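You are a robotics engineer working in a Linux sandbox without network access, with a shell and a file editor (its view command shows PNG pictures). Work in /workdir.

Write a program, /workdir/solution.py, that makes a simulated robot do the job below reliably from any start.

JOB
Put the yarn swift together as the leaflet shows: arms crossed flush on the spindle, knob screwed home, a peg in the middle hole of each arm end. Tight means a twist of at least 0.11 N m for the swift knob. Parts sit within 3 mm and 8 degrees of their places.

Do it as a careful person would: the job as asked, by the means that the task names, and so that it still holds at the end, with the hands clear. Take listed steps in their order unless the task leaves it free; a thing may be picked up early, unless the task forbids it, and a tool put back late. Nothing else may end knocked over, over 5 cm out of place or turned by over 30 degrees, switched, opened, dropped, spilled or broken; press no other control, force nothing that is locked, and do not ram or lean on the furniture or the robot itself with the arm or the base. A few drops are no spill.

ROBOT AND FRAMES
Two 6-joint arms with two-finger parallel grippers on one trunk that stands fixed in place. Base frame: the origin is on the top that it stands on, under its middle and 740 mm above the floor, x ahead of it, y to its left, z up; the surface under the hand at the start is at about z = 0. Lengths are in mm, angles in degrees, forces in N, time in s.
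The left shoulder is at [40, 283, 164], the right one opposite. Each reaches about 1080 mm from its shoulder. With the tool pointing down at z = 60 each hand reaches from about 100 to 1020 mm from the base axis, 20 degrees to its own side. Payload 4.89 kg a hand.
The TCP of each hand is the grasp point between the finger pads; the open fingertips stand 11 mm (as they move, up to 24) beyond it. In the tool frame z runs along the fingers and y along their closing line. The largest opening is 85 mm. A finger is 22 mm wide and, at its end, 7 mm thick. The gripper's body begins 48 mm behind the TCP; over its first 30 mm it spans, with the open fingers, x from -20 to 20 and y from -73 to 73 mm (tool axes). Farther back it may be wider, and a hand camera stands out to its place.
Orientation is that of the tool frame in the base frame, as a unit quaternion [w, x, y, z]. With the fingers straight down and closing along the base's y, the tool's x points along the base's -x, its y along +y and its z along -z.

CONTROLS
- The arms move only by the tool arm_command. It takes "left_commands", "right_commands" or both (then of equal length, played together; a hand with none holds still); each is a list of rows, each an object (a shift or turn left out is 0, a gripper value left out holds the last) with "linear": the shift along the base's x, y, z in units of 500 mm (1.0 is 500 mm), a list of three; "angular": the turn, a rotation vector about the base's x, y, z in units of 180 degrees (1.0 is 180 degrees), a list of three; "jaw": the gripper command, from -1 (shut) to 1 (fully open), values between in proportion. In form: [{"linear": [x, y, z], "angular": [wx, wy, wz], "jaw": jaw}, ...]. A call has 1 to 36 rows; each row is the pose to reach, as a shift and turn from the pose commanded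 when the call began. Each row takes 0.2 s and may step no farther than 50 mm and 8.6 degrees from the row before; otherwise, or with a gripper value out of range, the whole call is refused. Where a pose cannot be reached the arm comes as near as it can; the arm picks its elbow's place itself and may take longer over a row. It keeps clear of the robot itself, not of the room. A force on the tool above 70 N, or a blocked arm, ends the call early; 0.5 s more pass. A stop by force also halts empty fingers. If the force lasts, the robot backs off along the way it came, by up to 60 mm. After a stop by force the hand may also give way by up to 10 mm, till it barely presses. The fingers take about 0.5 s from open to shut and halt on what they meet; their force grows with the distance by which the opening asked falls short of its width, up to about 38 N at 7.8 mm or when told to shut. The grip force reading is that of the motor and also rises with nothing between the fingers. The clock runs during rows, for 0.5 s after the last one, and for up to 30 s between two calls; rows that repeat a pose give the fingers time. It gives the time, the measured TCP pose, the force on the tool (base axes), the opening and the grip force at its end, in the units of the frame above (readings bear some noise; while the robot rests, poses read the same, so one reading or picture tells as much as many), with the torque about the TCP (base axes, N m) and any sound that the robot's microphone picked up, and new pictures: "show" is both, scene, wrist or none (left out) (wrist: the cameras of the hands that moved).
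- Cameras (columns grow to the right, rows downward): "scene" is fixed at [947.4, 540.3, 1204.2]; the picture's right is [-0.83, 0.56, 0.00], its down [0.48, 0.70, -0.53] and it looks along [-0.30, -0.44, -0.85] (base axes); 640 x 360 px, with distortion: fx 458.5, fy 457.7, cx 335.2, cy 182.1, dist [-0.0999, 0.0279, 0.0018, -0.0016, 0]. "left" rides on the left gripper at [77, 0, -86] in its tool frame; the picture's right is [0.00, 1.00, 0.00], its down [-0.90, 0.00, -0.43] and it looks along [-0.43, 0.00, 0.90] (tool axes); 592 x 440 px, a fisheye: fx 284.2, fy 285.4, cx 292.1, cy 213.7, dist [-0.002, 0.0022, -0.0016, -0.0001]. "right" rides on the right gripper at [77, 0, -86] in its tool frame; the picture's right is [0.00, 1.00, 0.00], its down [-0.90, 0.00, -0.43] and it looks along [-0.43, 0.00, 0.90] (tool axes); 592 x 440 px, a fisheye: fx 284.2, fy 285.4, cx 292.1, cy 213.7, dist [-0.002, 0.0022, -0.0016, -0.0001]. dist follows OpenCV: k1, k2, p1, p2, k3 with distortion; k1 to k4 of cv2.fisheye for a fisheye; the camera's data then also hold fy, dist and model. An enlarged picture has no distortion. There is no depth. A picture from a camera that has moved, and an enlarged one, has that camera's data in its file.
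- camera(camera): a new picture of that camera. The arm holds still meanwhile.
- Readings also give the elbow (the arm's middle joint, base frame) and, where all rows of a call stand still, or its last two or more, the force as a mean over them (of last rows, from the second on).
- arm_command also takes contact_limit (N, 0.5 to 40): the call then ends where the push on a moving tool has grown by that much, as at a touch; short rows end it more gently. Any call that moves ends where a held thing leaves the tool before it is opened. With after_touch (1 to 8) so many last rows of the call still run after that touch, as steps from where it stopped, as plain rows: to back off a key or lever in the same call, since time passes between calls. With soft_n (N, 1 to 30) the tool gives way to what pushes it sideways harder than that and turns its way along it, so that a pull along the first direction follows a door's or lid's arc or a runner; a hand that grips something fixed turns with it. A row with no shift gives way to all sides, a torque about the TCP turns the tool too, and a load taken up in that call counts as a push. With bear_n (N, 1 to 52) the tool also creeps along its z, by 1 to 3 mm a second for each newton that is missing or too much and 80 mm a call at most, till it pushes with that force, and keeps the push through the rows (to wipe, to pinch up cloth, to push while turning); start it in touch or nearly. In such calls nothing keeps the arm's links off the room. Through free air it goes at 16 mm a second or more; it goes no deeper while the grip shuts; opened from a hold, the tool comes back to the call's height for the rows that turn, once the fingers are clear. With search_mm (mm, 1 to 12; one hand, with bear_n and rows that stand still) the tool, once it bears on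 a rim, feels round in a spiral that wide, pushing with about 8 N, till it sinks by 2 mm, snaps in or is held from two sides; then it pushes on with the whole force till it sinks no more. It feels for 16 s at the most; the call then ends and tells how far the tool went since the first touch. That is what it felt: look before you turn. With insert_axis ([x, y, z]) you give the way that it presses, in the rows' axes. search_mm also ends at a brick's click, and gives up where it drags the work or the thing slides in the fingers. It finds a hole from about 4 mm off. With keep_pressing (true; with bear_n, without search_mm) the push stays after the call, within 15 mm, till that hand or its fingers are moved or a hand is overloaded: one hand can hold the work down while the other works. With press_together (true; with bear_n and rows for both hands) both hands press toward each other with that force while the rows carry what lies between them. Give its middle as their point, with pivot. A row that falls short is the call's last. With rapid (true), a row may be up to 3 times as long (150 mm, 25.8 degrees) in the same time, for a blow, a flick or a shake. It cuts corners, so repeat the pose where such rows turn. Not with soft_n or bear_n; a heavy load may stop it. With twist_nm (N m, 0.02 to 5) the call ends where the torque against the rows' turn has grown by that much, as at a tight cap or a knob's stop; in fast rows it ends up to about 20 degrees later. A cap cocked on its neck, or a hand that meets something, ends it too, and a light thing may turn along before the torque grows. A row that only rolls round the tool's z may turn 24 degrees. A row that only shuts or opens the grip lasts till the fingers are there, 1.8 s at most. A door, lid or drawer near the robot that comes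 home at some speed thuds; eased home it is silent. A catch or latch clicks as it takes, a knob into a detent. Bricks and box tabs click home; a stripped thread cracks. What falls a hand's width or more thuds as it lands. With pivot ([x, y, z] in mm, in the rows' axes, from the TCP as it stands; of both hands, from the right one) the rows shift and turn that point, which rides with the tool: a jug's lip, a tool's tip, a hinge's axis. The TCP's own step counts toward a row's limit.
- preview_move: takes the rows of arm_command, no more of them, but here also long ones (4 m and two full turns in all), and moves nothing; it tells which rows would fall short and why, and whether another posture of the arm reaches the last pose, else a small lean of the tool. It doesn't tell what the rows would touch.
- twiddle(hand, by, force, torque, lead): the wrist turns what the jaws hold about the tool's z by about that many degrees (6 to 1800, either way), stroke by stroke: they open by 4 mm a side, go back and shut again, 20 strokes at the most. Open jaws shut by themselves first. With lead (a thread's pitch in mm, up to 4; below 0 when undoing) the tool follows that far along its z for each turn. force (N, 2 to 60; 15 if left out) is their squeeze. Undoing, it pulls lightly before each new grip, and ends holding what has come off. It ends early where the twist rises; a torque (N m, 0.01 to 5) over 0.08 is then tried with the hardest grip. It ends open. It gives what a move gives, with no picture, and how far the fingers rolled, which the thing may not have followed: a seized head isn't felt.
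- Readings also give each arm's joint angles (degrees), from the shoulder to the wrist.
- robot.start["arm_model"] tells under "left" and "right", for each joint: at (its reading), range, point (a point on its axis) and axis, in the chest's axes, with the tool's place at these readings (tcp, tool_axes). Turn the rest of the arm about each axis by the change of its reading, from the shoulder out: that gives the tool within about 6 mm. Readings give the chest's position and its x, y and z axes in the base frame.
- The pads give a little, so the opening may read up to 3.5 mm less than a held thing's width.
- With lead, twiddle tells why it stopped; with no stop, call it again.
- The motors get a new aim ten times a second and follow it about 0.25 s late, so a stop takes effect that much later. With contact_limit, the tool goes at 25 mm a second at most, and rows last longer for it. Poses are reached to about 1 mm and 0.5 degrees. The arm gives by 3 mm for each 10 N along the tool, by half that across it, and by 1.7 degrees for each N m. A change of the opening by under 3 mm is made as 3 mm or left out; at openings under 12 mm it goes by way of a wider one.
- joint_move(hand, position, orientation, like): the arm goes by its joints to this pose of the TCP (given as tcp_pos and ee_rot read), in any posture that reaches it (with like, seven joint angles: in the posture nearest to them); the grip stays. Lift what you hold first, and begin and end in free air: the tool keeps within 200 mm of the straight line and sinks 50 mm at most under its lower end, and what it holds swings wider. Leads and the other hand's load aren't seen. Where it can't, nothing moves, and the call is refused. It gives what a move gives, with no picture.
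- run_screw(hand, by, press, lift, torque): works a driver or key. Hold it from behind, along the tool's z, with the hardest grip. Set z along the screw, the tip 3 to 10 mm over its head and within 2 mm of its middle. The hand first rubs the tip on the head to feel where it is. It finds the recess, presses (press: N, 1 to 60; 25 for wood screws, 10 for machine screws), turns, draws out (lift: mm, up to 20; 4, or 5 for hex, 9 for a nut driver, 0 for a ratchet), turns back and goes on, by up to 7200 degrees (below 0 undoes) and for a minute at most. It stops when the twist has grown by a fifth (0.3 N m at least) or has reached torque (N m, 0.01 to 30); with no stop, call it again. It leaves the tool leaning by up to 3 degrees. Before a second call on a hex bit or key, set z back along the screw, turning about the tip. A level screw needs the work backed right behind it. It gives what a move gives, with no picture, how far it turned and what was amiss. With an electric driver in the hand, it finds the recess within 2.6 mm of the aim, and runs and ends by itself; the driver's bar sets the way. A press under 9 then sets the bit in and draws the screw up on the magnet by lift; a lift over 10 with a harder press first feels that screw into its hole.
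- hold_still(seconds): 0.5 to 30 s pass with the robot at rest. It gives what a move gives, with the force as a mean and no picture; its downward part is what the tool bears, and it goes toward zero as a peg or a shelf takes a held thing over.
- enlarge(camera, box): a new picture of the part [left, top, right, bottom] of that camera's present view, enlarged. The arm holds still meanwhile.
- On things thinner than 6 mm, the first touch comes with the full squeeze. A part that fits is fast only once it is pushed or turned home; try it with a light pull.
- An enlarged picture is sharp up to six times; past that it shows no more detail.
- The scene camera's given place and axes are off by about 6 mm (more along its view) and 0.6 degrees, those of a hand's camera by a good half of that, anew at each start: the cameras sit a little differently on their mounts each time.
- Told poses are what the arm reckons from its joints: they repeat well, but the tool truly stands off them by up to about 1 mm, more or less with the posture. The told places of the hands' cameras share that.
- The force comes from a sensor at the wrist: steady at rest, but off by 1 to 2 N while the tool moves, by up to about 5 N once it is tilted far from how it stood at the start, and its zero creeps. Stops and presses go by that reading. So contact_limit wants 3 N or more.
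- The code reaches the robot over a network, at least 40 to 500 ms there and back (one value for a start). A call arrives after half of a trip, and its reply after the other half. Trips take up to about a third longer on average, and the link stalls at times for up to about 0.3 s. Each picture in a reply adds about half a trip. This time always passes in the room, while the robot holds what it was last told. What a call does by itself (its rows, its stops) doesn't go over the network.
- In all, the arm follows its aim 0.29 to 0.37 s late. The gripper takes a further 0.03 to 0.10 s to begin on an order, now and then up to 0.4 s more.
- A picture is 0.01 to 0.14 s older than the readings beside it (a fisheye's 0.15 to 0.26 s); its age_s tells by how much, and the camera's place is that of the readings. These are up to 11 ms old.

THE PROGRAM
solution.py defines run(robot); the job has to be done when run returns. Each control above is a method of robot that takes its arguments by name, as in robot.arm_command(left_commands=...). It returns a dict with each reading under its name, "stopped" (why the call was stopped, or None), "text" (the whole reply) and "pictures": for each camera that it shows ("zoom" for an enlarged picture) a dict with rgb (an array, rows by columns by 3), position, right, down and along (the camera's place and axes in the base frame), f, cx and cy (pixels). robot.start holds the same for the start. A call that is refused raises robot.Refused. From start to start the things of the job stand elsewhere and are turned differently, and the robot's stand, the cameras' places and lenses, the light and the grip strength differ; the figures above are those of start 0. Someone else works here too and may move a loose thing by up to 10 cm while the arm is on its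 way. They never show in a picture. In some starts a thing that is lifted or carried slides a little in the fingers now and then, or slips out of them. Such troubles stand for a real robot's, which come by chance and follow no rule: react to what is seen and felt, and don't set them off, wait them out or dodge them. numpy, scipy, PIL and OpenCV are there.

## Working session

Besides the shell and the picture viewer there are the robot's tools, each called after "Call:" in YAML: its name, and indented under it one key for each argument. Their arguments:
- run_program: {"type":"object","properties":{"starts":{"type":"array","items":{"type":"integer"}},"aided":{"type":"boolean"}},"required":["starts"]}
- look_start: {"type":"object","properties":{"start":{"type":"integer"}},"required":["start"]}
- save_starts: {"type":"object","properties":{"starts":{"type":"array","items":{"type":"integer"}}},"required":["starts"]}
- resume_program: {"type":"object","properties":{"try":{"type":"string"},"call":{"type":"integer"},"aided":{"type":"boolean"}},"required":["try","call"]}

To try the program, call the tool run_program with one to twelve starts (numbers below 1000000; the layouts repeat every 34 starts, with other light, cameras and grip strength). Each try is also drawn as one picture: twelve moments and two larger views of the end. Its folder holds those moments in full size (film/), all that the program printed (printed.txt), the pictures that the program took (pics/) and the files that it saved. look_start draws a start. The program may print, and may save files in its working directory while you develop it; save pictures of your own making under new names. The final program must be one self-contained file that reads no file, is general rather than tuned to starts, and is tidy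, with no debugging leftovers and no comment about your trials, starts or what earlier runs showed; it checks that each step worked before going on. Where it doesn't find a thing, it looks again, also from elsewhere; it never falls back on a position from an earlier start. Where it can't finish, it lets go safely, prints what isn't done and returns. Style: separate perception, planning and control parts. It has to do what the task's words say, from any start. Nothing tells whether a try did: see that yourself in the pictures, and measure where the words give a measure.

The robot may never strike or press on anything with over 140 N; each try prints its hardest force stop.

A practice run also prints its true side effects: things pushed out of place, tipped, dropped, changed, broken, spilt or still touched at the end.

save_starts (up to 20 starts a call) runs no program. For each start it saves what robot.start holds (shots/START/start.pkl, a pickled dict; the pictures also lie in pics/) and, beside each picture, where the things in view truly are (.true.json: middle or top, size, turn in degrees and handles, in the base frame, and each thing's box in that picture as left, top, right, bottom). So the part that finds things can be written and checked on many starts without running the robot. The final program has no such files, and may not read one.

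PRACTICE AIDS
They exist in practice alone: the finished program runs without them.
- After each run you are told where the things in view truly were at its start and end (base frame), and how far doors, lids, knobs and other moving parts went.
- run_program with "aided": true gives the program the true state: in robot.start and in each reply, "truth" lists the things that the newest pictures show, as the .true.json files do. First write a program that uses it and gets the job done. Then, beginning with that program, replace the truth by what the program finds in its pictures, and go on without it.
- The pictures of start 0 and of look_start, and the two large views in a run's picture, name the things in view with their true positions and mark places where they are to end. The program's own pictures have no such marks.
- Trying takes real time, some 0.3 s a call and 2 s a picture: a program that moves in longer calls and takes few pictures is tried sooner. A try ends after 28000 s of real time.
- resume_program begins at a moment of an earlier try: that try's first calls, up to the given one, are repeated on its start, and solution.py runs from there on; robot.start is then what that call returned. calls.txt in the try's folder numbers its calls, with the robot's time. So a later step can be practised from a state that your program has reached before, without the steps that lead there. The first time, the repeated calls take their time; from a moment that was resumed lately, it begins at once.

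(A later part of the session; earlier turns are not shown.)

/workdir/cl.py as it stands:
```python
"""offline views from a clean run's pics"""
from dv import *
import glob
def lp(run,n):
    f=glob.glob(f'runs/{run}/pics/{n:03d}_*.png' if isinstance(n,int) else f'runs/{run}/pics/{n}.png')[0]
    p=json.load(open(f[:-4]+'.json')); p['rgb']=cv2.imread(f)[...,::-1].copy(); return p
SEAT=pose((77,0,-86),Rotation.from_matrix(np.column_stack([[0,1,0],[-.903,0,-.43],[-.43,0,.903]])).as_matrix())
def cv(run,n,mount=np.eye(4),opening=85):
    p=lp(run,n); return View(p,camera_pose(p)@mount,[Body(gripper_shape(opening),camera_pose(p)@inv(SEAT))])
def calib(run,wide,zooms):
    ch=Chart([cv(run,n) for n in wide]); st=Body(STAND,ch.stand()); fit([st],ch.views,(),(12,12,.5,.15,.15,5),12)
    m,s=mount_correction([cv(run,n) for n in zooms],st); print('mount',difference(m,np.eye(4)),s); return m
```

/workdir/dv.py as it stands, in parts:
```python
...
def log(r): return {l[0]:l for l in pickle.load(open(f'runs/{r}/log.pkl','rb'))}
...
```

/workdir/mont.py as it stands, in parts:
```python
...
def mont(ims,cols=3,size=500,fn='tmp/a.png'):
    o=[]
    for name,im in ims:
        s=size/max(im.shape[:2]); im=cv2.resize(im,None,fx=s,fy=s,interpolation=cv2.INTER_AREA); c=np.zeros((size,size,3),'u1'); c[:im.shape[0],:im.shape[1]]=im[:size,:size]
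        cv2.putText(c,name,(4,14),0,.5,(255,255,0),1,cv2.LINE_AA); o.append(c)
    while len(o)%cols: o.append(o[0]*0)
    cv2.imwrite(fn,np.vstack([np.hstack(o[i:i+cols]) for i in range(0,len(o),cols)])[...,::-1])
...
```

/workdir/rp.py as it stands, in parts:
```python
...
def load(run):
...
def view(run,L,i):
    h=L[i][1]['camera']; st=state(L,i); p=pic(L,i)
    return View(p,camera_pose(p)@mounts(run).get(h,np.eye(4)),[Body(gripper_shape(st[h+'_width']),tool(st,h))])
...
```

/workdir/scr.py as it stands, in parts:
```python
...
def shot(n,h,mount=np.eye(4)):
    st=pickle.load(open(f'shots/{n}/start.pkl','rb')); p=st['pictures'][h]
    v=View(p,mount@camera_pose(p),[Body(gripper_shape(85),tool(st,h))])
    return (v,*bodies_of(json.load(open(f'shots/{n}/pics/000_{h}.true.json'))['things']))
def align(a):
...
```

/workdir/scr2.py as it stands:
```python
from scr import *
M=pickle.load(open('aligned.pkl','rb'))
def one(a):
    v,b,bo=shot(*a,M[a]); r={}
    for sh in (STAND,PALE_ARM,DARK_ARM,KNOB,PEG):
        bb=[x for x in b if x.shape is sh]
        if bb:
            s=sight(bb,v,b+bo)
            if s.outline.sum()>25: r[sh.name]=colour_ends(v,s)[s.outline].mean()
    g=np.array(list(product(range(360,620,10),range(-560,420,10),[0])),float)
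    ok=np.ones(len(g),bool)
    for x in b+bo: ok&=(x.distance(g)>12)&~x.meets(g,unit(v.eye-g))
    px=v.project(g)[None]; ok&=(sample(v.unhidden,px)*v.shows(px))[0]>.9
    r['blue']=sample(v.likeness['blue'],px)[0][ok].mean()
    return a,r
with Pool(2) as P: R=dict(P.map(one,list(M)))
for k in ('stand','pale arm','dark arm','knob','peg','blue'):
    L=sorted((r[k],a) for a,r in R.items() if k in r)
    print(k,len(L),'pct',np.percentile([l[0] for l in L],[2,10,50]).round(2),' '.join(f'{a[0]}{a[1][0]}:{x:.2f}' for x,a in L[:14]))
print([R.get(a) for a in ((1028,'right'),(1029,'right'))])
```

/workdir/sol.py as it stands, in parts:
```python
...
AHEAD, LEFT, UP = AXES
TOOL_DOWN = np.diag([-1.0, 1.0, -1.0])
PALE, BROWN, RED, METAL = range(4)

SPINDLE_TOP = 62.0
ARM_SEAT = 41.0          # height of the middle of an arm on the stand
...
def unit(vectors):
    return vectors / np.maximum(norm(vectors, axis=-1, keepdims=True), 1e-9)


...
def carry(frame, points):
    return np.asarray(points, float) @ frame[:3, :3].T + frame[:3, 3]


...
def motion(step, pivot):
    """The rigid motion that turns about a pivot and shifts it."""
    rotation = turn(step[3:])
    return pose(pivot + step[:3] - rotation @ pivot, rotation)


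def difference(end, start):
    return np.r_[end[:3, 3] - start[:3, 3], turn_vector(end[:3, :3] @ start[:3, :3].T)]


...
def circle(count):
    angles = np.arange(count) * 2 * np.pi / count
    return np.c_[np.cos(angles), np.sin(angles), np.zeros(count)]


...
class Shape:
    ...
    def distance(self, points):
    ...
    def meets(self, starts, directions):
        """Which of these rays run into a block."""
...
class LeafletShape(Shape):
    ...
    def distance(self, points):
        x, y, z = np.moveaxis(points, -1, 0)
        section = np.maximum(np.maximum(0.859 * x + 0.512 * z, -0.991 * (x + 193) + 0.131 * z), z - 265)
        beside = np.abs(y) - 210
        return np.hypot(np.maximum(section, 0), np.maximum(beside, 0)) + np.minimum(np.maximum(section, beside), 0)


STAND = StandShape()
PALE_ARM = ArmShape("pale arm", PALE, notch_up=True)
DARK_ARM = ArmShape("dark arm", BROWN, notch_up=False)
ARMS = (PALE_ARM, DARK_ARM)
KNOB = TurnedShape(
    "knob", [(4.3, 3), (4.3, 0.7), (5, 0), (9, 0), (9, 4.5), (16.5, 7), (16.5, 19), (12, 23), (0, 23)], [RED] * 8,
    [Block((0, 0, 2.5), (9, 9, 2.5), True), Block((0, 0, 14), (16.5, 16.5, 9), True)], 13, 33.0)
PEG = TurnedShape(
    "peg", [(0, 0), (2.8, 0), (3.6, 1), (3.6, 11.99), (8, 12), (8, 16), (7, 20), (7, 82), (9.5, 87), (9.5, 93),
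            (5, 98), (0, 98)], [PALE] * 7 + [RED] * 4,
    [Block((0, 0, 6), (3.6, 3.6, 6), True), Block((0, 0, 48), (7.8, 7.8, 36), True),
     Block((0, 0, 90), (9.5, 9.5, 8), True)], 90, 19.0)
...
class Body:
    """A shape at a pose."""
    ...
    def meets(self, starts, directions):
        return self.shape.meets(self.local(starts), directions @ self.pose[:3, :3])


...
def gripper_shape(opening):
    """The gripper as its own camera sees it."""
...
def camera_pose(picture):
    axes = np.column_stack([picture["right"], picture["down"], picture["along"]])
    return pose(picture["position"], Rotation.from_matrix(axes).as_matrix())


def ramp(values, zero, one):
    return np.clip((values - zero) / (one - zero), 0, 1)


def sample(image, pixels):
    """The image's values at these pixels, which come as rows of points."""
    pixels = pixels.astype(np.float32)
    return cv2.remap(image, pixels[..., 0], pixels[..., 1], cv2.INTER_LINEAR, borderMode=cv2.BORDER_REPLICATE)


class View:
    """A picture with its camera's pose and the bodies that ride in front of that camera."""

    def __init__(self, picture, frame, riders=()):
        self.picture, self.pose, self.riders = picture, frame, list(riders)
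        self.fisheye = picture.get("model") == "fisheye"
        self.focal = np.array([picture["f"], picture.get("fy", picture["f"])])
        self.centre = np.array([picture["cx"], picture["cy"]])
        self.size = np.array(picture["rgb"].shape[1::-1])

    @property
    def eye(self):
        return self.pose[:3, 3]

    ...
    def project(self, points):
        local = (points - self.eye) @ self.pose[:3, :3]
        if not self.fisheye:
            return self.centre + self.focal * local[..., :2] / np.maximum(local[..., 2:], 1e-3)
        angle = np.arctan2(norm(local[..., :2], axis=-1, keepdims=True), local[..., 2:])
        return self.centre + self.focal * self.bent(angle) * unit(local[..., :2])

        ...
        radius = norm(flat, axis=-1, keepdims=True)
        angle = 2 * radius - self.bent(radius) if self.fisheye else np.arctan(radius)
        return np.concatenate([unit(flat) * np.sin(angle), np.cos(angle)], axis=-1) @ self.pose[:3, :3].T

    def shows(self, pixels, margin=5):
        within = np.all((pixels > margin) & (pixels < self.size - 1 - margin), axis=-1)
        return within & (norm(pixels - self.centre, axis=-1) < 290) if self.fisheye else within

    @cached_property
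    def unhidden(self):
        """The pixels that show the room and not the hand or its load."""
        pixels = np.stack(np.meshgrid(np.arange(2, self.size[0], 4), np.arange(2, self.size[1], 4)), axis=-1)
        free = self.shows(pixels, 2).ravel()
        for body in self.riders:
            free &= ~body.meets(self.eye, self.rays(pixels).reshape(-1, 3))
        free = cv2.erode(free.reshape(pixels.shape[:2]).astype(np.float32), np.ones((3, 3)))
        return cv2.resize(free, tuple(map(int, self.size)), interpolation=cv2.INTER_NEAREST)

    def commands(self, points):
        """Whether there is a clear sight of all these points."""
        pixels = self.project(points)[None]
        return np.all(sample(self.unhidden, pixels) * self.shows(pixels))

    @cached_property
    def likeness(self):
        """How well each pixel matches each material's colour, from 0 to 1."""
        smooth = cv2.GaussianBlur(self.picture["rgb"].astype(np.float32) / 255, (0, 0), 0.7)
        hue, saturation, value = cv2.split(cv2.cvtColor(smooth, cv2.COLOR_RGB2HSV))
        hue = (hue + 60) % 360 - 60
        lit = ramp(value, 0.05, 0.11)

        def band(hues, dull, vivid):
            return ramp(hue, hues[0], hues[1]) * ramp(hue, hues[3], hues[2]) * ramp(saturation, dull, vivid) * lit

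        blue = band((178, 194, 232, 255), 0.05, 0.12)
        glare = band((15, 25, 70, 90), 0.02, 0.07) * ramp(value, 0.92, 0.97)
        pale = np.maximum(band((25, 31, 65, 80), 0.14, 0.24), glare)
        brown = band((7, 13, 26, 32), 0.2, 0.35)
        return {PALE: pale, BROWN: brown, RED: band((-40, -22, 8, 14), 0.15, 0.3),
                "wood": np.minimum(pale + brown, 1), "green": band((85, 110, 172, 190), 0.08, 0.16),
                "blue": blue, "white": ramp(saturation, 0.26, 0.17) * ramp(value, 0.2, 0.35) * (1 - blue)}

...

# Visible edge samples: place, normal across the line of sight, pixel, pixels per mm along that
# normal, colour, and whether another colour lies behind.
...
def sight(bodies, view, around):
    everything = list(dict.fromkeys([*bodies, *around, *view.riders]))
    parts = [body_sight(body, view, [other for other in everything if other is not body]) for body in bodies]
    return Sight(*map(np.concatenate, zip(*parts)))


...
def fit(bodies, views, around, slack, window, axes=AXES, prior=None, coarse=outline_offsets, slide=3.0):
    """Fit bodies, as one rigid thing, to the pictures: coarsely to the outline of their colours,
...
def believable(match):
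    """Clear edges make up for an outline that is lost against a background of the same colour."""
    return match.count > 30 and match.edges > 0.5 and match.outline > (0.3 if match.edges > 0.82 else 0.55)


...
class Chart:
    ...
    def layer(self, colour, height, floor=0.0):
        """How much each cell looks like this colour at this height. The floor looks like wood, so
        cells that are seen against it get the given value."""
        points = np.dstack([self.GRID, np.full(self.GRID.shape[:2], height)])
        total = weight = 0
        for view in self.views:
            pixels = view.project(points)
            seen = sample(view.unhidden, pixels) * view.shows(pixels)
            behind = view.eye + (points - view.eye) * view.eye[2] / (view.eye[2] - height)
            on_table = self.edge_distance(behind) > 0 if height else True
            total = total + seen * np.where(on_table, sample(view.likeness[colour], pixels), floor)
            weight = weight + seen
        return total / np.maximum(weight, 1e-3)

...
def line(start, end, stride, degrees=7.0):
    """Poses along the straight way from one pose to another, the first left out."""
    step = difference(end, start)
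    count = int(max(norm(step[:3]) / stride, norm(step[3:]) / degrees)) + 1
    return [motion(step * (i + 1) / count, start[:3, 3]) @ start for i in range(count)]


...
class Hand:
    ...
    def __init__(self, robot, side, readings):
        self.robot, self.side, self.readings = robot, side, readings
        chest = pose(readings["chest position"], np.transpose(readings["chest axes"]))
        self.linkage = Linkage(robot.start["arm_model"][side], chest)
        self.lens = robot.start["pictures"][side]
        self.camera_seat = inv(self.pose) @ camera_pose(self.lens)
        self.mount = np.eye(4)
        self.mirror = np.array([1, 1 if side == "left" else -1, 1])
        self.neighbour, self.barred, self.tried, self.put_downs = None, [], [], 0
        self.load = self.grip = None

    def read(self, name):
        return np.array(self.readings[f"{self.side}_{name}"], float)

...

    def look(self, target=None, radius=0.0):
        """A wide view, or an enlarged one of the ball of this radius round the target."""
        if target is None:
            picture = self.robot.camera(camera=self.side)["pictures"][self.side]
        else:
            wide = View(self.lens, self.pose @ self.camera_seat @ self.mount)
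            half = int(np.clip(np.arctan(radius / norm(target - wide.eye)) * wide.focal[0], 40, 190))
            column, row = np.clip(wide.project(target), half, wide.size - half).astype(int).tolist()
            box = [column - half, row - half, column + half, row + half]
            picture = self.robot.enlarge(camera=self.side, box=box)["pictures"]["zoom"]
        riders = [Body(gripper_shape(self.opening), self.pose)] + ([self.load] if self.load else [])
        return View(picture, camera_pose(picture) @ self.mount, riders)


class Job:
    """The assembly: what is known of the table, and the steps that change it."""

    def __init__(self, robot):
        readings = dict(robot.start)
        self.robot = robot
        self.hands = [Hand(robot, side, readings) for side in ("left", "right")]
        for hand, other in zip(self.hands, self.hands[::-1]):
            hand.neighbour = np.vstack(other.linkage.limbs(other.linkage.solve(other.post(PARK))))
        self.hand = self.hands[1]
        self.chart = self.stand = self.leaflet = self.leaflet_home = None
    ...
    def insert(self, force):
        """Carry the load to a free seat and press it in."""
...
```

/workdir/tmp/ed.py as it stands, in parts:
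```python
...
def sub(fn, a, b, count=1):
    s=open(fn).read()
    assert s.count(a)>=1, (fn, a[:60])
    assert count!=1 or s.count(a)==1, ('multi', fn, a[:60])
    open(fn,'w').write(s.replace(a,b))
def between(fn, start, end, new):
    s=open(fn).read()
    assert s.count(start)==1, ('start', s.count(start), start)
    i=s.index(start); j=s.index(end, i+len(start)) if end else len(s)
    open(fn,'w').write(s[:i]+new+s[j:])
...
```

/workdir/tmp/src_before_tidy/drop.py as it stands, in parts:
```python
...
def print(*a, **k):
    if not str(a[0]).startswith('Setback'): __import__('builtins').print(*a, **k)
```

View /workdir/tmp/a.png

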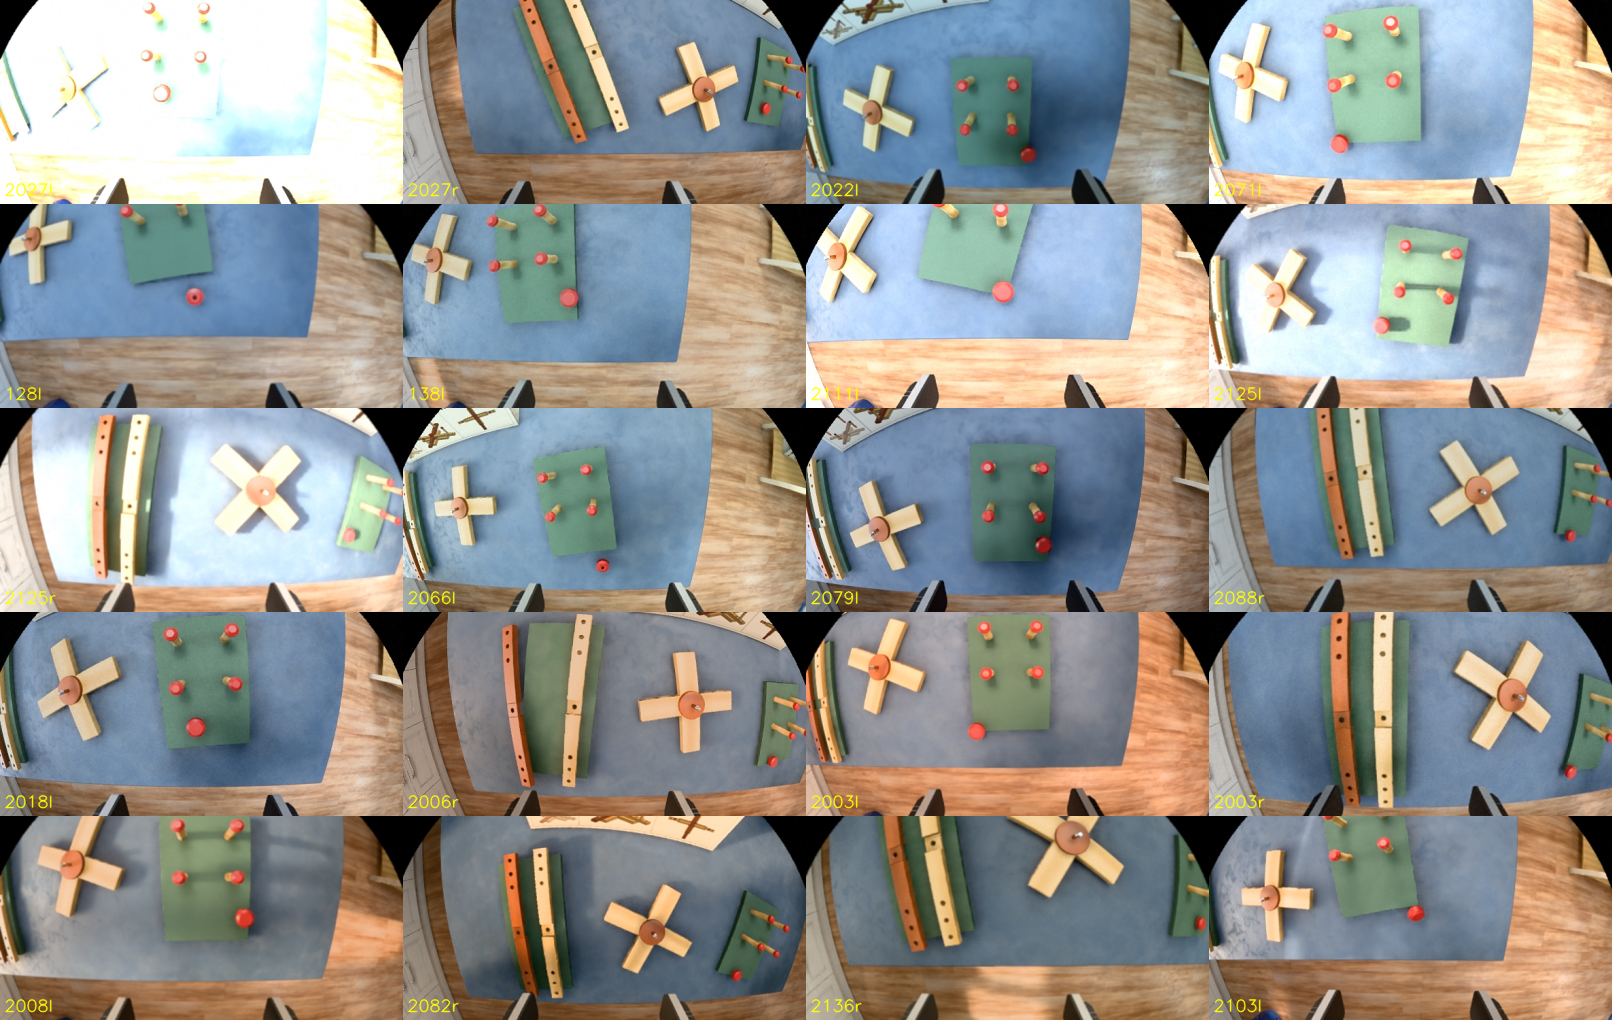

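```bash
cd /workdir && cat > scr3.py <<'E'
from scr import *
M=pickle.load(open('aligned.pkl','rb'))
def pts(v,g,occ,own=None):
    ok=np.ones(len(g),bool)
    for x in occ:
        if x is not own: ok&=(x.distance(g)>(10 if x.shape.colours or own is None else -1))&~x.meets(g,unit(v.eye-g))
    px=v.project(g)[None]; ok&=(sample(v.unhidden,px)*v.shows(px))[0]>.9
    ok&=norm(px[0]-v.centre,axis=1)<250
    im=cv2.GaussianBlur(v.picture['rgb'].astype('f4'),(0,0),.7)
    return sample(im,px)[0][ok]
def one(a):
    v,b,bo=shot(*a,M[a]); r={k:[np.zeros((0,3))] for k in ('table','pale','brown','red','green')}
    r['table'].append(pts(v,np.array(list(product(range(360,620,10),range(-560,420,10),[0])),float),b+bo))
    for x in b+bo:
        if x.shape is STAND: k='pale'; g=[(s*d,o,22) for s in(-1,1) for d in range(45,100,6) for o in(-10,0,10)]; g+=[(q,p,z) for p,q,z in g]
        elif x.shape in ARMS: k='pale' if x.shape is PALE_ARM else 'brown'; g=[(s*d,o,9) for s in(-1,1) for d in range(25,95,4) for o in(-5,5)]
        elif x.shape is KNOB: k='red'; g=np.vstack([circle(12)*q+UP*23 for q in(7,10)])
        elif x.shape is PEG: k='red'; g=circle(8)*4+UP*96
        else: k='green'; h=x.shape.blocks[0].half; g=[(p*h[0],q*h[1],h[2]) for p in np.linspace(-.85,.85,14) for q in np.linspace(-.85,.85,14)]
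        r[k].append(pts(v,carry(x.pose,g),b+bo,x))
    return a,{k:np.vstack(x) for k,x in r.items()}
with Pool(2) as P: pickle.dump(dict(P.map(one,list(M))),open('cols.pkl','wb'))
E
python3 scr3.py; cat > tmp/x3.py <<'E'
import pickle,numpy as np,cv2
R=pickle.load(open('/workdir/cols.pkl','rb'))
def ch(c): return np.log(c[...,[0,2]]+1)-np.log(c[...,[1]]+1)
W=700; ims=[]
col=dict(table=(255,100,0),pale=(0,190,220),brown=(0,70,150),red=(0,0,255),green=(0,150,0))
ref={k:np.median([np.median(ch(r[k]),0) for r in R.values() if len(r[k])>20],0) for k in col}; print(ref)
for mode in (0,1):
    im=np.full((W,W,3),255,'u1'); D={k:[] for k in col}
    for a,r in R.items():
        off=(np.median(ch(r['table']),0)-ref['table'])*mode
        for k in col:
            if len(r[k])>20:
                p=np.median(ch(r[k]),0)-off; D[k].append(p); cv2.circle(im,(int(250+p[0]*400),int(230-p[1]*400)),2,col[k],-1)
    cv2.line(im,(250,0),(250,W),(0,0,0)); cv2.line(im,(0,230),(W,230),(0,0,0)); ims.append(im)
    print({k:np.std(d,0).round(3) for k,d in D.items()})
cv2.imwrite('/workdir/tmp/a.png',np.hstack(ims))
for a in [(2003,'left'),(2008,'left'),(2006,'right'),(1028,'right'),(2022,'left'),(2066,'left'),(128,'left'),(138,'left'),(2071,'left'),(2079,'left'),(2088,'right'),(2125,'right')]:
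    print(a,{k:(np.median(ch(R[a][k]),0)-ref[k]).round(2).tolist() for k in ('table','pale','green') if len(R[a][k])>10},np.median(R[a]['pale'],0).round())
E
python3 tmp/x3.py | sed 's/0000[0-9]*//g; s/9999[0-9]*/9/g'
```

```text
{'table': array([-0.16760284,  0.15397535]), 'pale': array([ 0.12022335, -0.23373436]), 'brown': array([ 0.52189148, -0.44963202]), 'red': array([ 1.00235483, -0.09150524]), 'green': array([-0.28469364, -0.16905199])}
{'table': array([0.043, 0.04 ]), 'pale': array([0.044, 0.051]), 'brown': array([0.076, 0.146]), 'red': array([0.222, 0.073]), 'green': array([0.06 , 0.047])}
{'table': array([0., 0.]), 'pale': array([0.053, 0.063]), 'brown': array([0.082, 0.148]), 'red': array([0.233, 0.066]), 'green': array([0.032, 0.031])}
(2003, 'left') {'table': [0.18, -0.11], 'pale': [0.03, -0.06], 'green': [0.19, -0.1]} [255. 218. 162.]
(2008, 'left') {'table': [0.12, -0.11], 'pale': [0.07, 0.01], 'green': [0.15, -0.11]} [245. 202. 162.]
(2006, 'right') {'table': [0.13, -0.09], 'pale': [0.09, -0.02], 'green': [0.16, -0.09]} [239. 193. 150.]
(1028, 'right') {'table': [0.09, -0.08], 'pale': [0.03, 0.06], 'green': [0.14, -0.06]} [244. 211. 175.]
(2022, 'left') {'table': [-0.18, 0.1], 'pale': [-0.14, 0.05], 'green': [-0.21, 0.11]} [218. 222. 185.]
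(2066, 'left') {'table': [-0.04, -0.01], 'pale': [-0.07, 0.08], 'green': [-0.05, 0.02]} [240. 229. 197.]
(128, 'left') {'table': [-0.11, 0.08], 'green': [-0.11, 0.11]} [nan nan nan]
(138, 'left') {'table': [-0.06, 0.01], 'pale': [-0.07, 0.07], 'green': [-0.05, 0.05]} [218. 207. 176.]
(2071, 'left') {'table': [0.02, -0.02], 'pale': [-0.12, 0.16], 'green': [0.03, 0.01]} [254. 254. 235.]
(2079, 'left') {'table': [-0.04, 0.07], 'pale': [-0.02, 0.05], 'green': [-0.06, 0.09]} [232. 210. 174.]
(2088, 'right') {'table': [-0.07, 0.04], 'pale': [-0.07, 0.08], 'green': [-0.07, 0.03]} [221. 209. 179.]
(2125, 'right') {'table': [0.07, -0.1], 'pale': [-0.12, 0.15], 'green': [0.16, -0.05]} [255. 255. 235.]
numpy/_core/fromnumeric.py:3860: RuntimeWarning: Mean of empty slice.
  return _methods._mean(a, axis=axis, dtype=dtype,
numpy/_core/_methods.py:136: RuntimeWarning: invalid value encountered in divide
  ret = um.true_divide(
```

View /workdir/tmp/a.png

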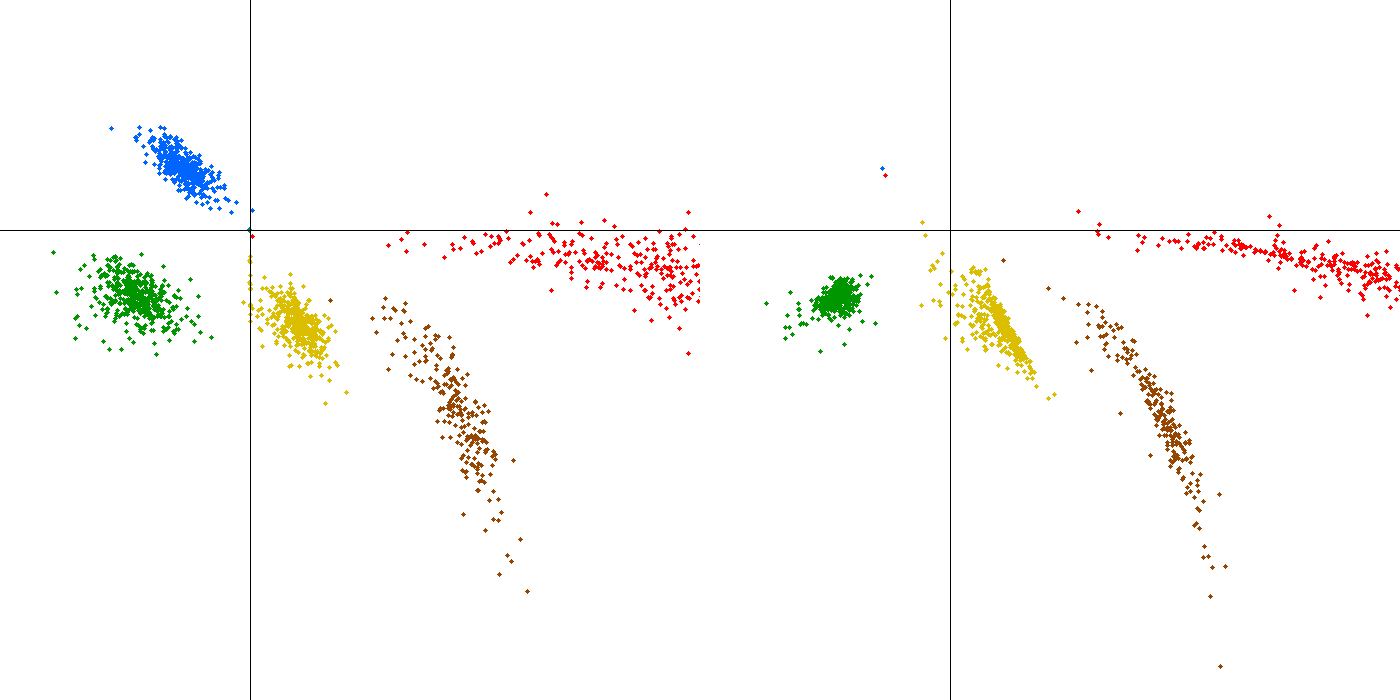

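```bash
cd /workdir && cat > tmp/x4.py <<'E'
import sys; sys.path.insert(0,'/workdir')
from cl import *
def ch(c): return np.log(c[...,[0,2]]+1.)-np.log(c[...,[1]]+1.)
g=np.array(list(product(range(360,620,6),range(-500,400,6),[0])),float)
for r in ('029_start1020','029_start1028','029_start1031'):
  for h in ('left','right'):
    o=[]
    for f in sorted(glob.glob(f'runs/{r}/pics/*_{h}.png'))[:22]:
        v=cv(r,f.split('/')[-1][:-4]); px=v.project(g)[None]; ok=(sample(v.unhidden,px)*v.shows(px))[0]>.9
        c=sample(v.picture['rgb'].astype('f4'),px)[0][ok&(sample(v.likeness['blue'],px)[0]>.2)]
        if len(c)>30: m=np.median(ch(c),0); o.append(f'{m[0]*100:.0f},{m[1]*100:.0f}/{np.median(c[:,1]):.0f}')
    print(r,h,' '.join(o))
R=pickle.load(open('cols.pkl','rb')); ref=np.array([-.168,.154])
for n in (0,2,4,6,10,20,100):
  for frac in (1,.8):
    H={k:[] for k in ('pale','brown','red','green')}
    for a,r in R.items():
        if a==(2027,'left'): continue
        d=(ref-np.median(ch(r['table']),0))*frac; G=np.exp([d[0],0,d[1]])
        for k in H:
            if len(r[k])>20:
                x=r[k]/255; x=(x*G**(1-x**n)).astype('f4'); hs=cv2.cvtColor(x[None],cv2.COLOR_RGB2HSV)[0]; hs[:,0]=(hs[:,0]+60)%360-60; H[k].append(np.median(hs,0))
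    print(n,frac,' '.join(f"{k} h{np.percentile(np.array(x)[:,0],[.5,5,95,99.5]).round()} s{np.percentile(np.array(x)[:,1],[.5,3]).round(2)}" for k,x in H.items()))
E
python3 tmp/x4.py
```

```text
029_start1020 left -18,19/131 -19,19/118 -21,20/102 -19,19/119 -21,20/98 -21,20/99 -21,20/117 -19,19/113 -19,19/115 -21,20/109 -22,21/108 -21,20/97 -19,19/114 -24,22/88 -21,20/121 -19,19/118 -17,18/129 -21,20/111 -20,20/105 -22,21/99 -21,20/109 -19,19/123
029_start1020 right -22,17/113 -22,17/126 -24,18/98 -23,18/109 -22,17/121 -22,17/117 -25,19/101 -25,19/97 -26,19/98 -23,18/103 -23,17/105 -21,16/129 -22,17/110 -22,17/105 -22,17/105
029_start1028 left -8,8/165 -9,8/140 -9,6/134 -10,8/129 -9,6/156 -9,7/141 -10,9/132 -10,9/131 -9,7/146 -9,6/148 -10,8/122 -10,8/123 -9,6/144 -9,7/147 -10,9/138 -10,9/134 -9,7/135 -9,6/151 -9,8/134 -9,8/133 -9,6/146 -9,7/128
029_start1028 right -9,9/157 -10,8/157 -9,7/154 -8,7/162 -10,8/175 -8,7/173 -10,9/175 -10,9/163 -8,7/177 -10,8/172 -9,8/150 -10,8/167 -8,7/160 -10,9/159 -8,8/160 -10,9/155 -8,7/161 -10,8/150 -9,8/146 -10,9/172 -8,8/153 -10,9/157
029_start1031 left -16,18/125 -16,18/122 -18,19/102 -17,18/102 -17,19/100 -17,19/90 -18,19/94 -17,18/99 -17,18/111 -18,19/100 -21,21/83 -17,19/106 -17,18/109 -17,19/96 -18,19/92 -18,19/97 -17,19/67 -18,19/102 -18,19/94 -16,18/100 -18,19/96 -18,18/99
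029_start1031 right -20,20/123 -21,20/133 -21,20/140 -21,20/123 -21,20/131 -20,19/126 -20,20/133 -20,20/124 -20,19/120 -21,20/116 -21,20/132 -21,20/131 -19,19/112 -19,19/112 -19,19/108
0 1 pale h[29. 32. 52. 60.] s[0.08 0.17] brown h[16. 17. 23. 25.] s[0.4  0.43] red h[-2.  0.  5.  6.] s[0.33 0.43] green h[ 92. 113. 161. 167.] s[0.17 0.19]
0 0.8 pale h[29. 32. 52. 60.] s[0.08 0.17] brown h[16. 17. 23. 25.] s[0.4  0.43] red h[-2.  0.  5.  6.] s[0.33 0.43] green h[ 92. 113. 161. 167.] s[0.17 0.19]
2 1 pale h[27. 32. 52. 60.] s[0.07 0.18] brown h[16. 17. 23. 24.] s[0.41 0.43] red h[-1.  2.  5.  5.] s[0.33 0.43] green h[117. 130. 150. 153.] s[0.19 0.21]
2 0.8 pale h[27. 32. 52. 60.] s[0.07 0.18] brown h[16. 18. 23. 24.] s[0.41 0.43] red h[-0.  1.  5.  5.] s[0.33 0.43] green h[116. 128. 152. 157.] s[0.19 0.2 ]
4 1 pale h[26. 31. 51. 60.] s[0.07 0.18] brown h[16. 17. 23. 23.] s[0.39 0.43] red h[-1.  1.  5.  5.] s[0.32 0.44] green h[118. 131. 149. 153.] s[0.2  0.21]
4 0.8 pale h[27. 32. 51. 60.] s[0.07 0.18] brown h[16. 18. 23. 23.] s[0.4  0.43] red h[-1.  2.  5.  5.] s[0.32 0.43] green h[117. 129. 150. 154.] s[0.19 0.21]
6 1 pale h[26. 31. 51. 61.] s[0.07 0.17] brown h[16. 17. 22. 24.] s[0.38 0.43] red h[-1.  1.  5.  5.] s[0.32 0.44] green h[118. 131. 149. 153.] s[0.2  0.21]
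6 0.8 pale h[27. 31. 51. 60.] s[0.07 0.18] brown h[16. 18. 22. 23.] s[0.39 0.43] red h[-1.  2.  5.  5.] s[0.32 0.43] green h[117. 129. 150. 154.] s[0.2  0.21]
10 1 pale h[26. 31. 51. 61.] s[0.07 0.17] brown h[16. 18. 22. 24.] s[0.36 0.43] red h[-1.  1.  5.  5.] s[0.32 0.44] green h[118. 132. 149. 153.] s[0.2  0.21]
10 0.8 pale h[28. 32. 51. 61.] s[0.07 0.18] brown h[16. 18. 22. 24.] s[0.38 0.43] red h[-1.  2.  5.  5.] s[0.32 0.43] green h[117. 130. 150. 154.] s[0.2  0.21]
20 1 pale h[27. 32. 52. 62.] s[0.06 0.17] brown h[16. 18. 22. 24.] s[0.34 0.43] red h[-1.  1.  5.  5.] s[0.32 0.44] green h[118. 132. 149. 153.] s[0.2  0.21]
20 0.8 pale h[28. 32. 51. 61.] s[0.06 0.17] brown h[17. 18. 23. 24.] s[0.37 0.43] red h[-1.  2.  5.  5.] s[0.32 0.43] green h[117. 130. 150. 154.] s[0.2  0.21]
100 1 pale h[30. 33. 51. 68.] s[0.06 0.16] brown h[17. 18. 23. 24.] s[0.33 0.43] red h[-1.  1.  5.  5.] s[0.32 0.43] green h[118. 132. 149. 153.] s[0.2  0.21]
100 0.8 pale h[31. 34. 51. 66.] s[0.06 0.17] brown h[17. 18. 23. 24.] s[0.36 0.43] red h[-1.  2.  5.  5.] s[0.32 0.43] green h[117. 130. 150. 154.] s[0.2  0.21]
```

```bash
cd /workdir && cat > tmp/x5.py <<'E'
import sys; sys.path.insert(0,'/workdir')
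from cl import *
r='029_start1028'
print([f.split('/')[-1][:3] for f in sorted(glob.glob(f'runs/{r}/pics/*zoom.png'))])
v=cv(r,45); print(v.size,v.grain)
k=v.size[0]/592
row=int(250*k); 
sm=cv2.GaussianBlur(v.picture['rgb'].astype('f4')/255,(0,0),.7); hs=cv2.cvtColor(sm,cv2.COLOR_RGB2HSV)
sl=norm(np.gradient(v.shades,axis=1),axis=2)
print(' '.join(f'{c}:{hs[row,c,0]:.0f}/{hs[row,c,1]:.2f}/{hs[row,c,2]:.2f}/{sl[row,c]/v.grain:.1f}' for c in range(int(184*k),int(216*k),1)))
a=v.picture['rgb'][row-100:row+160,int(60*k):int(300*k)]
w=cv(r,39).picture['rgb'][40:260,110:330]
mont([('a',a),('w',w)],2,600)
E
python3 tmp/x5.py
```

```text
['009', '011', '015', '018', '028', '030', '034', '037', '045', '047', '055', '057', '066', '068', '085', '087', '096', '098', '105', '107', '115', '117', '124', '126', '134', '136', '152', '154', '162', '164', '167', '174', '176', '183', '185', '193', '195', '210', '213', '221', '223', '229', '231', '238', '240', '247', '249', '256', '259', '274', '276', '284', '286', '292', '294']
[592 592] 0.18683253228664398
184:70/0.26/0.34/0.6 185:71/0.26/0.35/1.0 186:72/0.26/0.37/0.4 187:72/0.27/0.36/0.5 188:70/0.29/0.36/0.6 189:71/0.31/0.36/0.2 190:72/0.31/0.36/0.5 191:69/0.30/0.36/0.8 192:64/0.28/0.36/0.5 193:63/0.28/0.37/0.4 194:65/0.30/0.36/1.2 195:62/0.32/0.35/1.6 196:57/0.35/0.34/1.8 197:55/0.40/0.33/2.0 198:53/0.45/0.33/1.8 199:52/0.49/0.32/1.6 200:52/0.54/0.32/1.7 201:50/0.59/0.32/1.7 202:48/0.64/0.32/1.5 203:46/0.68/0.32/1.2 204:43/0.71/0.34/2.7 205:40/0.70/0.38/10.4 206:36/0.54/0.54/18.7 207:33/0.40/0.80/17.3 208:31/0.34/0.94/8.5 209:30/0.32/0.96/2.7 210:29/0.29/0.96/1.5 211:28/0.27/0.97/1.4 212:27/0.25/0.97/0.9 213:28/0.24/0.97/0.2 214:29/0.24/0.97/0.2 215:30/0.24/0.97/0.3
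```

View /workdir/tmp/a.png

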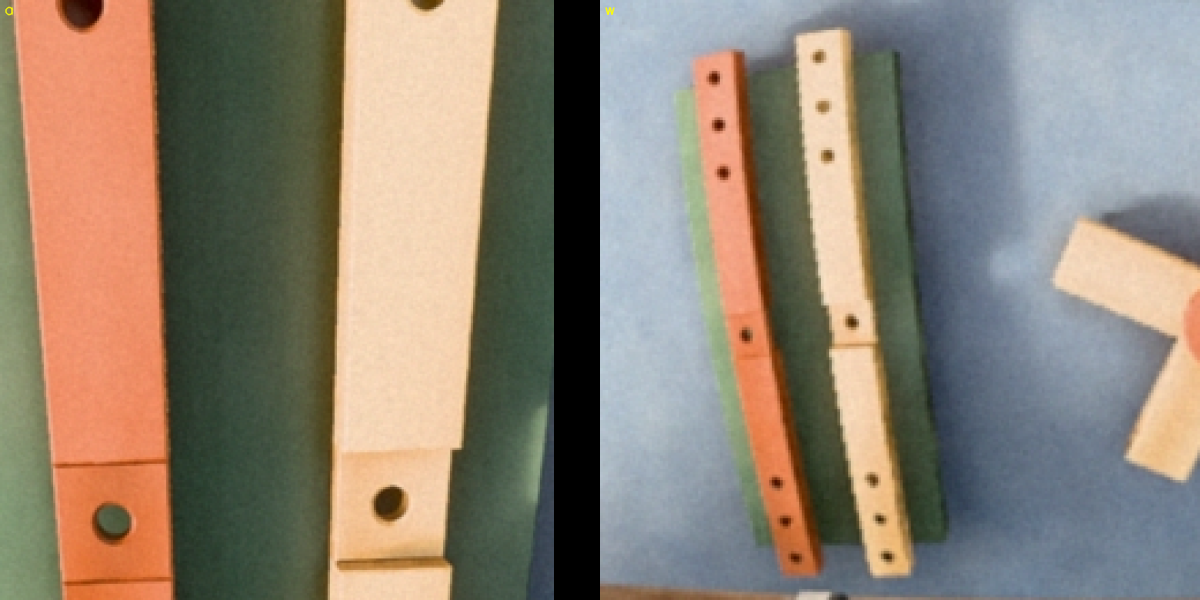

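```bash
cd /workdir && cp -r src tmp/src_029 && cp sol.py tmp/sol_029.py && cat tmp/ed.py && grep -n "edge_distance\|\.layer(\|likeness\|View(" src/[c-d]*.py && cat > scr4.py <<'E'
"""single-view convergence test from perturbed poses"""
from scr import *
import sys
M=pickle.load(open('aligned.pkl','rb'))
def one(a):
    v,b,bo=shot(*a,M[a]); r={}; rng=np.random.default_rng(a[0])
    for sh in (STAND,PALE_ARM,DARK_ARM,KNOB,PEG):
        for x in [x for x in b if x.shape is sh][:1]:
            s=sight([x],v,b+bo)
            if s.outline.sum()<25 or np.median(norm(s.pixels-v.centre,axis=1))>215: continue
            t=x.pose; d=rng.uniform(0,6.28); x.pose=motion(np.r_[5*np.cos(d),5*np.sin(d),0,0,0,rng.uniform(-1,1)],x.position)@t
            m=fit([x],[v],b+bo,(12,12,.1,.1,.1,5),12); e=difference(x.pose,t); x.pose=t
            r[sh.name]=(norm(e[:2]),m.outline,m.edges,believable(m))
    return a,r
with Pool(2) as P: R=dict(P.map(one,[a for a in M if a!=(2027,'left')]))
for k in ('stand','pale arm','dark arm','knob','peg'):
    L=[(r[k],a) for a,r in R.items() if k in r]; X=np.array([l[0] for l in L],float)
    print(k,len(L),'err',np.percentile(X[:,0],[50,90,98]).round(2),'o',np.percentile(X[:,1],[1,5,50]).round(2),'e',np.percentile(X[:,2],[1,5,50]).round(2),'unbelieved',int((X[:,3]==0).sum()),' '.join(f'{a[0]}{a[1][0]}:{x[0]:.1f}/{x[1]:.2f}/{x[2]:.2f}' for x,a in sorted(L,key=lambda l:l[0][1]+l[0][2])[:5]))
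E
time python3 scr4.py
```

```text
import re
def sub(fn, a, b, count=1):
    s=open(fn).read()
    assert s.count(a)>=1, (fn, a[:60])
    assert count!=1 or s.count(a)==1, ('multi', fn, a[:60])
    open(fn,'w').write(s.replace(a,b))
def between(fn, start, end, new):
    s=open(fn).read()
    assert s.count(start)==1, ('start', s.count(start), start)
    i=s.index(start); j=s.index(end, i+len(start)) if end else len(s)
    open(fn,'w').write(s[:i]+new+s[j:])
A,B,C,D,H=['/workdir/src/'+n for n in ('a_model.py','b_see.py','c_plan.py','d_ctl.py','hook.py')]
src/c_plan.py:333:    spots = spots[chart.edge_distance(spots) > 70]
src/c_plan.py:346:        inland = chart.edge_distance(outline).min(axis=1)
src/d_ctl.py:151:            wide = View(self.lens, self.pose @ self.camera_seat @ self.mount)
src/d_ctl.py:157:        return View(picture, camera_pose(picture) @ self.mount, riders)
stand 272 err [0.29 0.56 0.86] o [0.82 0.95 0.99] e [0.96 0.97 0.99] unbelieved 0 2022l:0.1/0.38/0.96 136r:0.3/0.76/0.99 2079l:0.3/0.80/0.98 2088r:0.4/0.83/0.99 2125r:0.5/0.87/0.95
pale arm 214 err [0.44 0.9  2.83] o [0.59 0.76 0.86] e [0.72 0.86 0.98] unbelieved 1 2125r:6.9/0.49/0.67 1028r:9.5/0.64/0.59 2048r:4.7/0.64/0.77 2117r:6.0/0.58/0.87 2088r:0.7/0.58/0.98
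dark arm 212 err [0.39 0.82 1.76] o [0.69 0.8  0.9 ] e [0.71 0.95 0.99] unbelieved 0 2039r:1.0/0.60/0.68 33r:2.9/0.64/0.65 2107r:1.6/0.69/0.71 2073r:1.5/0.74/0.72 101r:0.2/0.74/0.74
knob 230 err [0.36 1.01 1.73] o [0.92 0.96 0.97] e [0.77 0.82 0.91] unbelieved 0 122l:0.4/0.97/0.74 131l:0.9/0.96/0.76 2091l:0.1/0.97/0.76 2137l:1.0/0.96/0.78 128l:0.3/0.97/0.78
peg 167 err [0.37 0.71 0.87] o [0.57 0.58 0.84] e [0.88 0.91 0.98] unbelieved 3 2045l:0.8/0.58/0.88 2096l:0.2/0.59/0.89 2099l:0.8/0.57/0.92 121l:0.2/0.61/0.88 0l:0.3/0.61/0.89
real	1m24.025s
user	2m37.120s
sys	0m5.105s
```

```bash
cd /workdir/tmp && cat > e1.py <<'E'
from ed import *
sub(B,'''    """A picture with its camera's pose and the bodies that ride in front of that camera."""

    def __init__(self, picture, frame, riders=()):
        self.picture, self.pose, self.riders = picture, frame, list(riders)
''','''    """A picture with its camera's pose, the bodies that ride in front of that camera and the
    gains that take out its colour cast."""

    def __init__(self, picture, frame, riders=(), gains=1.0):
        self.picture, self.pose, self.riders, self.gains = picture, frame, list(riders), gains
''')
between(B,'''    def commands(self, points):''','''        hue = (hue + 60)''','''    def clear(self, pixels):
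        """How free the sight is at these rows of pixels, from 0 to 1."""
        return sample(self.unhidden, pixels) * self.shows(pixels)

    def commands(self, points):
        """Whether there is a clear sight of all these points."""
        return np.all(self.clear(self.project(points)[None]))

    @cached_property
    def colours(self):
        """The picture without grain and cast. Channels that are burnt out carry no cast."""
        smooth = cv2.GaussianBlur(self.picture["rgb"].astype(np.float32) / 255, (0, 0), 0.7)
        burnt = ramp(smooth, 0.9, 1.0).sum(axis=2, keepdims=True)
        return (smooth * self.gains ** ramp(burnt, 2, 0)).astype(np.float32), smooth.max(axis=2)

    @cached_property
    def likeness(self):
        """How well each pixel matches each material's colour, from 0 to 1."""
        hue, saturation, _ = cv2.split(cv2.cvtColor(self.colours[0], cv2.COLOR_RGB2HSV))
        value = self.colours[1]
''')
between(B,'''    @cached_property
    def colours(self):''','''        hue = (hue + 60)''','''    @cached_property
    def smooth(self):
        return cv2.GaussianBlur(self.picture["rgb"].astype(np.float32) / 255, (0, 0), 0.7)

    @cached_property
    def brightness(self):
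        return self.smooth.max(axis=2)

    @cached_property
    def likeness(self):
        """How well each pixel matches each material's colour, from 0 to 1."""
        burnt_out = ramp(self.smooth, 0.9, 1.0).sum(axis=2, keepdims=True)
        balanced = self.smooth * np.float32(self.gains) ** ramp(burnt_out, 2, 0)
        hue, saturation, _ = cv2.split(cv2.cvtColor(balanced, cv2.COLOR_RGB2HSV))
''')
sub(B,'''        hue = (hue + 60) % 360 - 60
        lit = ramp(value, 0.05, 0.11)
''','''        hue, value = (hue + 60) % 360 - 60, self.brightness
        lit = ramp(value, 0.05, 0.11)
''')
sub(B,'''# Visible edge samples: place''','''def white_balance(view):
    """The gains that give the table top its own blue, in this camera and this light."""
    pixels = view.project(np.array([list(product(range(340, 620, 8), range(-520, 440, 8), [0]))]))
    colours = sample(view.smooth, pixels)[view.clear(pixels) > 0.9]
    top = colours[(colours[:, 2] > np.maximum(colours[:, 1], 0.15)) & (colours[:, 2] < 0.95)]
    return np.clip(TABLE_BLUE / np.median(top / top[:, 1:2], axis=0), 0.8, 1.25) if len(top) > 100 else 1.0


# Visible edge samples: place''')
sub(A,'''PALE, BROWN, RED, METAL = range(4)
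''','''PALE, BROWN, RED, METAL = range(4)
TABLE_BLUE = np.array([0.845, 1.0, 1.165])
''')
sub(B,'''            seen = sample(view.unhidden, pixels) * view.shows(pixels)
''','''            seen = view.clear(pixels)
''')
sub(D,'''        self.mount = np.eye(4)
        self.mirror''','''        self.mount, self.gains = np.eye(4), 1.0
        self.mirror''')
sub(D,'''        self.load = self.grip = None

''','''        self.load = self.grip = None
        self.gains = white_balance(self.view(self.lens))

''')
between(D,'''        if target is None:
            picture = self.robot.camera''','''

class Job''','''        if target is None:
            return self.view(self.robot.camera(camera=self.side)["pictures"][self.side])
        wide = View(self.lens, self.pose @ self.camera_seat @ self.mount)
        half = int(np.clip(np.arctan(radius / norm(target - wide.eye)) * wide.focal[0], 40, 190))
        column, row = np.clip(wide.project(target), half, wide.size - half).astype(int).tolist()
        box = [column - half, row - half, column + half, row + half]
        return self.view(self.robot.enlarge(camera=self.side, box=box)["pictures"]["zoom"])
''')
sub(D,'''    def look(self, target=None''','''    def view(self, picture):
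        riders = [Body(gripper_shape(self.opening), self.pose)] + ([self.load] if self.load else [])
        return View(picture, camera_pose(picture) @ self.mount, riders, self.gains)

    def look(self, target=None''')
sub('/workdir/scr.py','''    return (v,*bodies_of''','''    if 'white_balance' in globals(): v.gains=white_balance(v)
    return (v,*bodies_of''')
E
python3 e1.py && cd .. && cat > tmp/x6.py <<'E'
import sys; sys.path.insert(0,'/workdir')
from scr import *
R=pickle.load(open('cols.pkl','rb')); E=[]
for a,r in R.items():
    v=shot(*a)[0]; t=r['table']; E.append((np.abs(np.log(v.gains*np.median(t/t[:,1:2],0)/TABLE_BLUE)).max().round(3),a))
print(sorted(E)[-6:])
E
python3 tmp/x6.py; python3 scr2.py | head -6; python3 scr4.py
```

```text
[(np.float64(0.015), (2082, 'right')), (np.float64(0.021), (2117, 'right')), (np.float64(0.04), (2125, 'left')), (np.float64(0.059), (131, 'left')), (np.float64(0.068), (2125, 'right')), (np.float64(0.168), (2027, 'left'))]
stand 426 pct [0.76 0.95 0.99] 2027l:0.03 2071l:0.44 2072l:0.58 2111l:0.60 2125l:0.64 23r:0.71 10l:0.71 134l:0.72 2066l:0.74 2067l:0.77 2034l:0.78 138l:0.78 131r:0.78 31l:0.80
pale arm 382 pct [0.65 0.8  0.88] 2027l:0.03 23r:0.29 2067l:0.56 124l:0.59 10r:0.60 2018l:0.63 2049l:0.63 2125l:0.65 23l:0.65 2007l:0.66 131r:0.68 4l:0.68 10l:0.69 2125r:0.69
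dark arm 319 pct [0.58 0.75 0.92] 2027l:0.09 2067l:0.51 2114l:0.52 2106l:0.53 2066l:0.54 10l:0.55 23l:0.56 2006r:0.61 4l:0.62 102r:0.62 2133l:0.63 25l:0.63 2018l:0.64 1l:0.66
knob 410 pct [1. 1. 1.] 2027l:0.00 2136r:0.47 2125l:0.83 2001r:0.85 106r:0.88 29r:0.95 1029r:0.99 0l:1.00 0r:1.00 1l:1.00 1r:1.00 2l:1.00 2r:1.00 3l:1.00
peg 395 pct [0.77 0.81 0.93] 2027l:0.66 2135l:0.72 2075l:0.73 2033l:0.73 2054l:0.74 2036l:0.74 2000l:0.75 2126l:0.76 22l:0.77 1l:0.77 2031l:0.78 2016l:0.78 6l:0.78 33l:0.79
blue 428 pct [0.92 0.97 0.99] 2027l:0.00 2125r:0.74 2125l:0.79 2004r:0.81 2098l:0.88 2102r:0.89 1029l:0.90 24r:0.92 1029r:0.92 134r:0.92 2104r:0.93 2082r:0.93 2134r:0.93 2034r:0.93
stand 272 err [0.3  0.57 0.87] o [0.77 0.95 0.99] e [0.96 0.97 0.99] unbelieved 0 23r:0.0/0.69/0.98 10l:0.5/0.72/0.99 2067l:0.2/0.74/0.99 131r:0.1/0.79/0.98 2125r:0.5/0.82/0.95
pale arm 214 err [0.44 0.78 1.57] o [0.66 0.82 0.86] e [0.81 0.89 0.98] unbelieved 1 23r:0.2/0.27/0.95 10r:0.5/0.59/0.94 2125r:1.3/0.68/0.94 131r:0.7/0.65/0.97 2008r:0.4/0.71/0.97
dark arm 212 err [0.38 0.83 1.75] o [0.75 0.82 0.9 ] e [0.71 0.94 0.99] unbelieved 0 2039r:1.0/0.61/0.69 33r:1.3/0.63/0.70 2107r:1.7/0.76/0.71 2073r:1.5/0.76/0.72 135r:1.4/0.77/0.74
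knob 230 err [0.36 1.02 1.75] o [0.93 0.96 0.97] e [0.77 0.82 0.92] unbelieved 0 122l:0.4/0.97/0.71 131l:0.7/0.96/0.72 2069l:1.6/0.96/0.77 2091l:0.1/0.97/0.77 128l:0.3/0.97/0.78
peg 167 err [0.37 0.72 0.89] o [0.57 0.59 0.84] e [0.88 0.91 0.98] unbelieved 3 2045l:0.8/0.58/0.89 2093l:0.3/0.59/0.89 2096l:0.2/0.59/0.89 136l:0.2/0.60/0.88 121l:0.1/0.61/0.88
```

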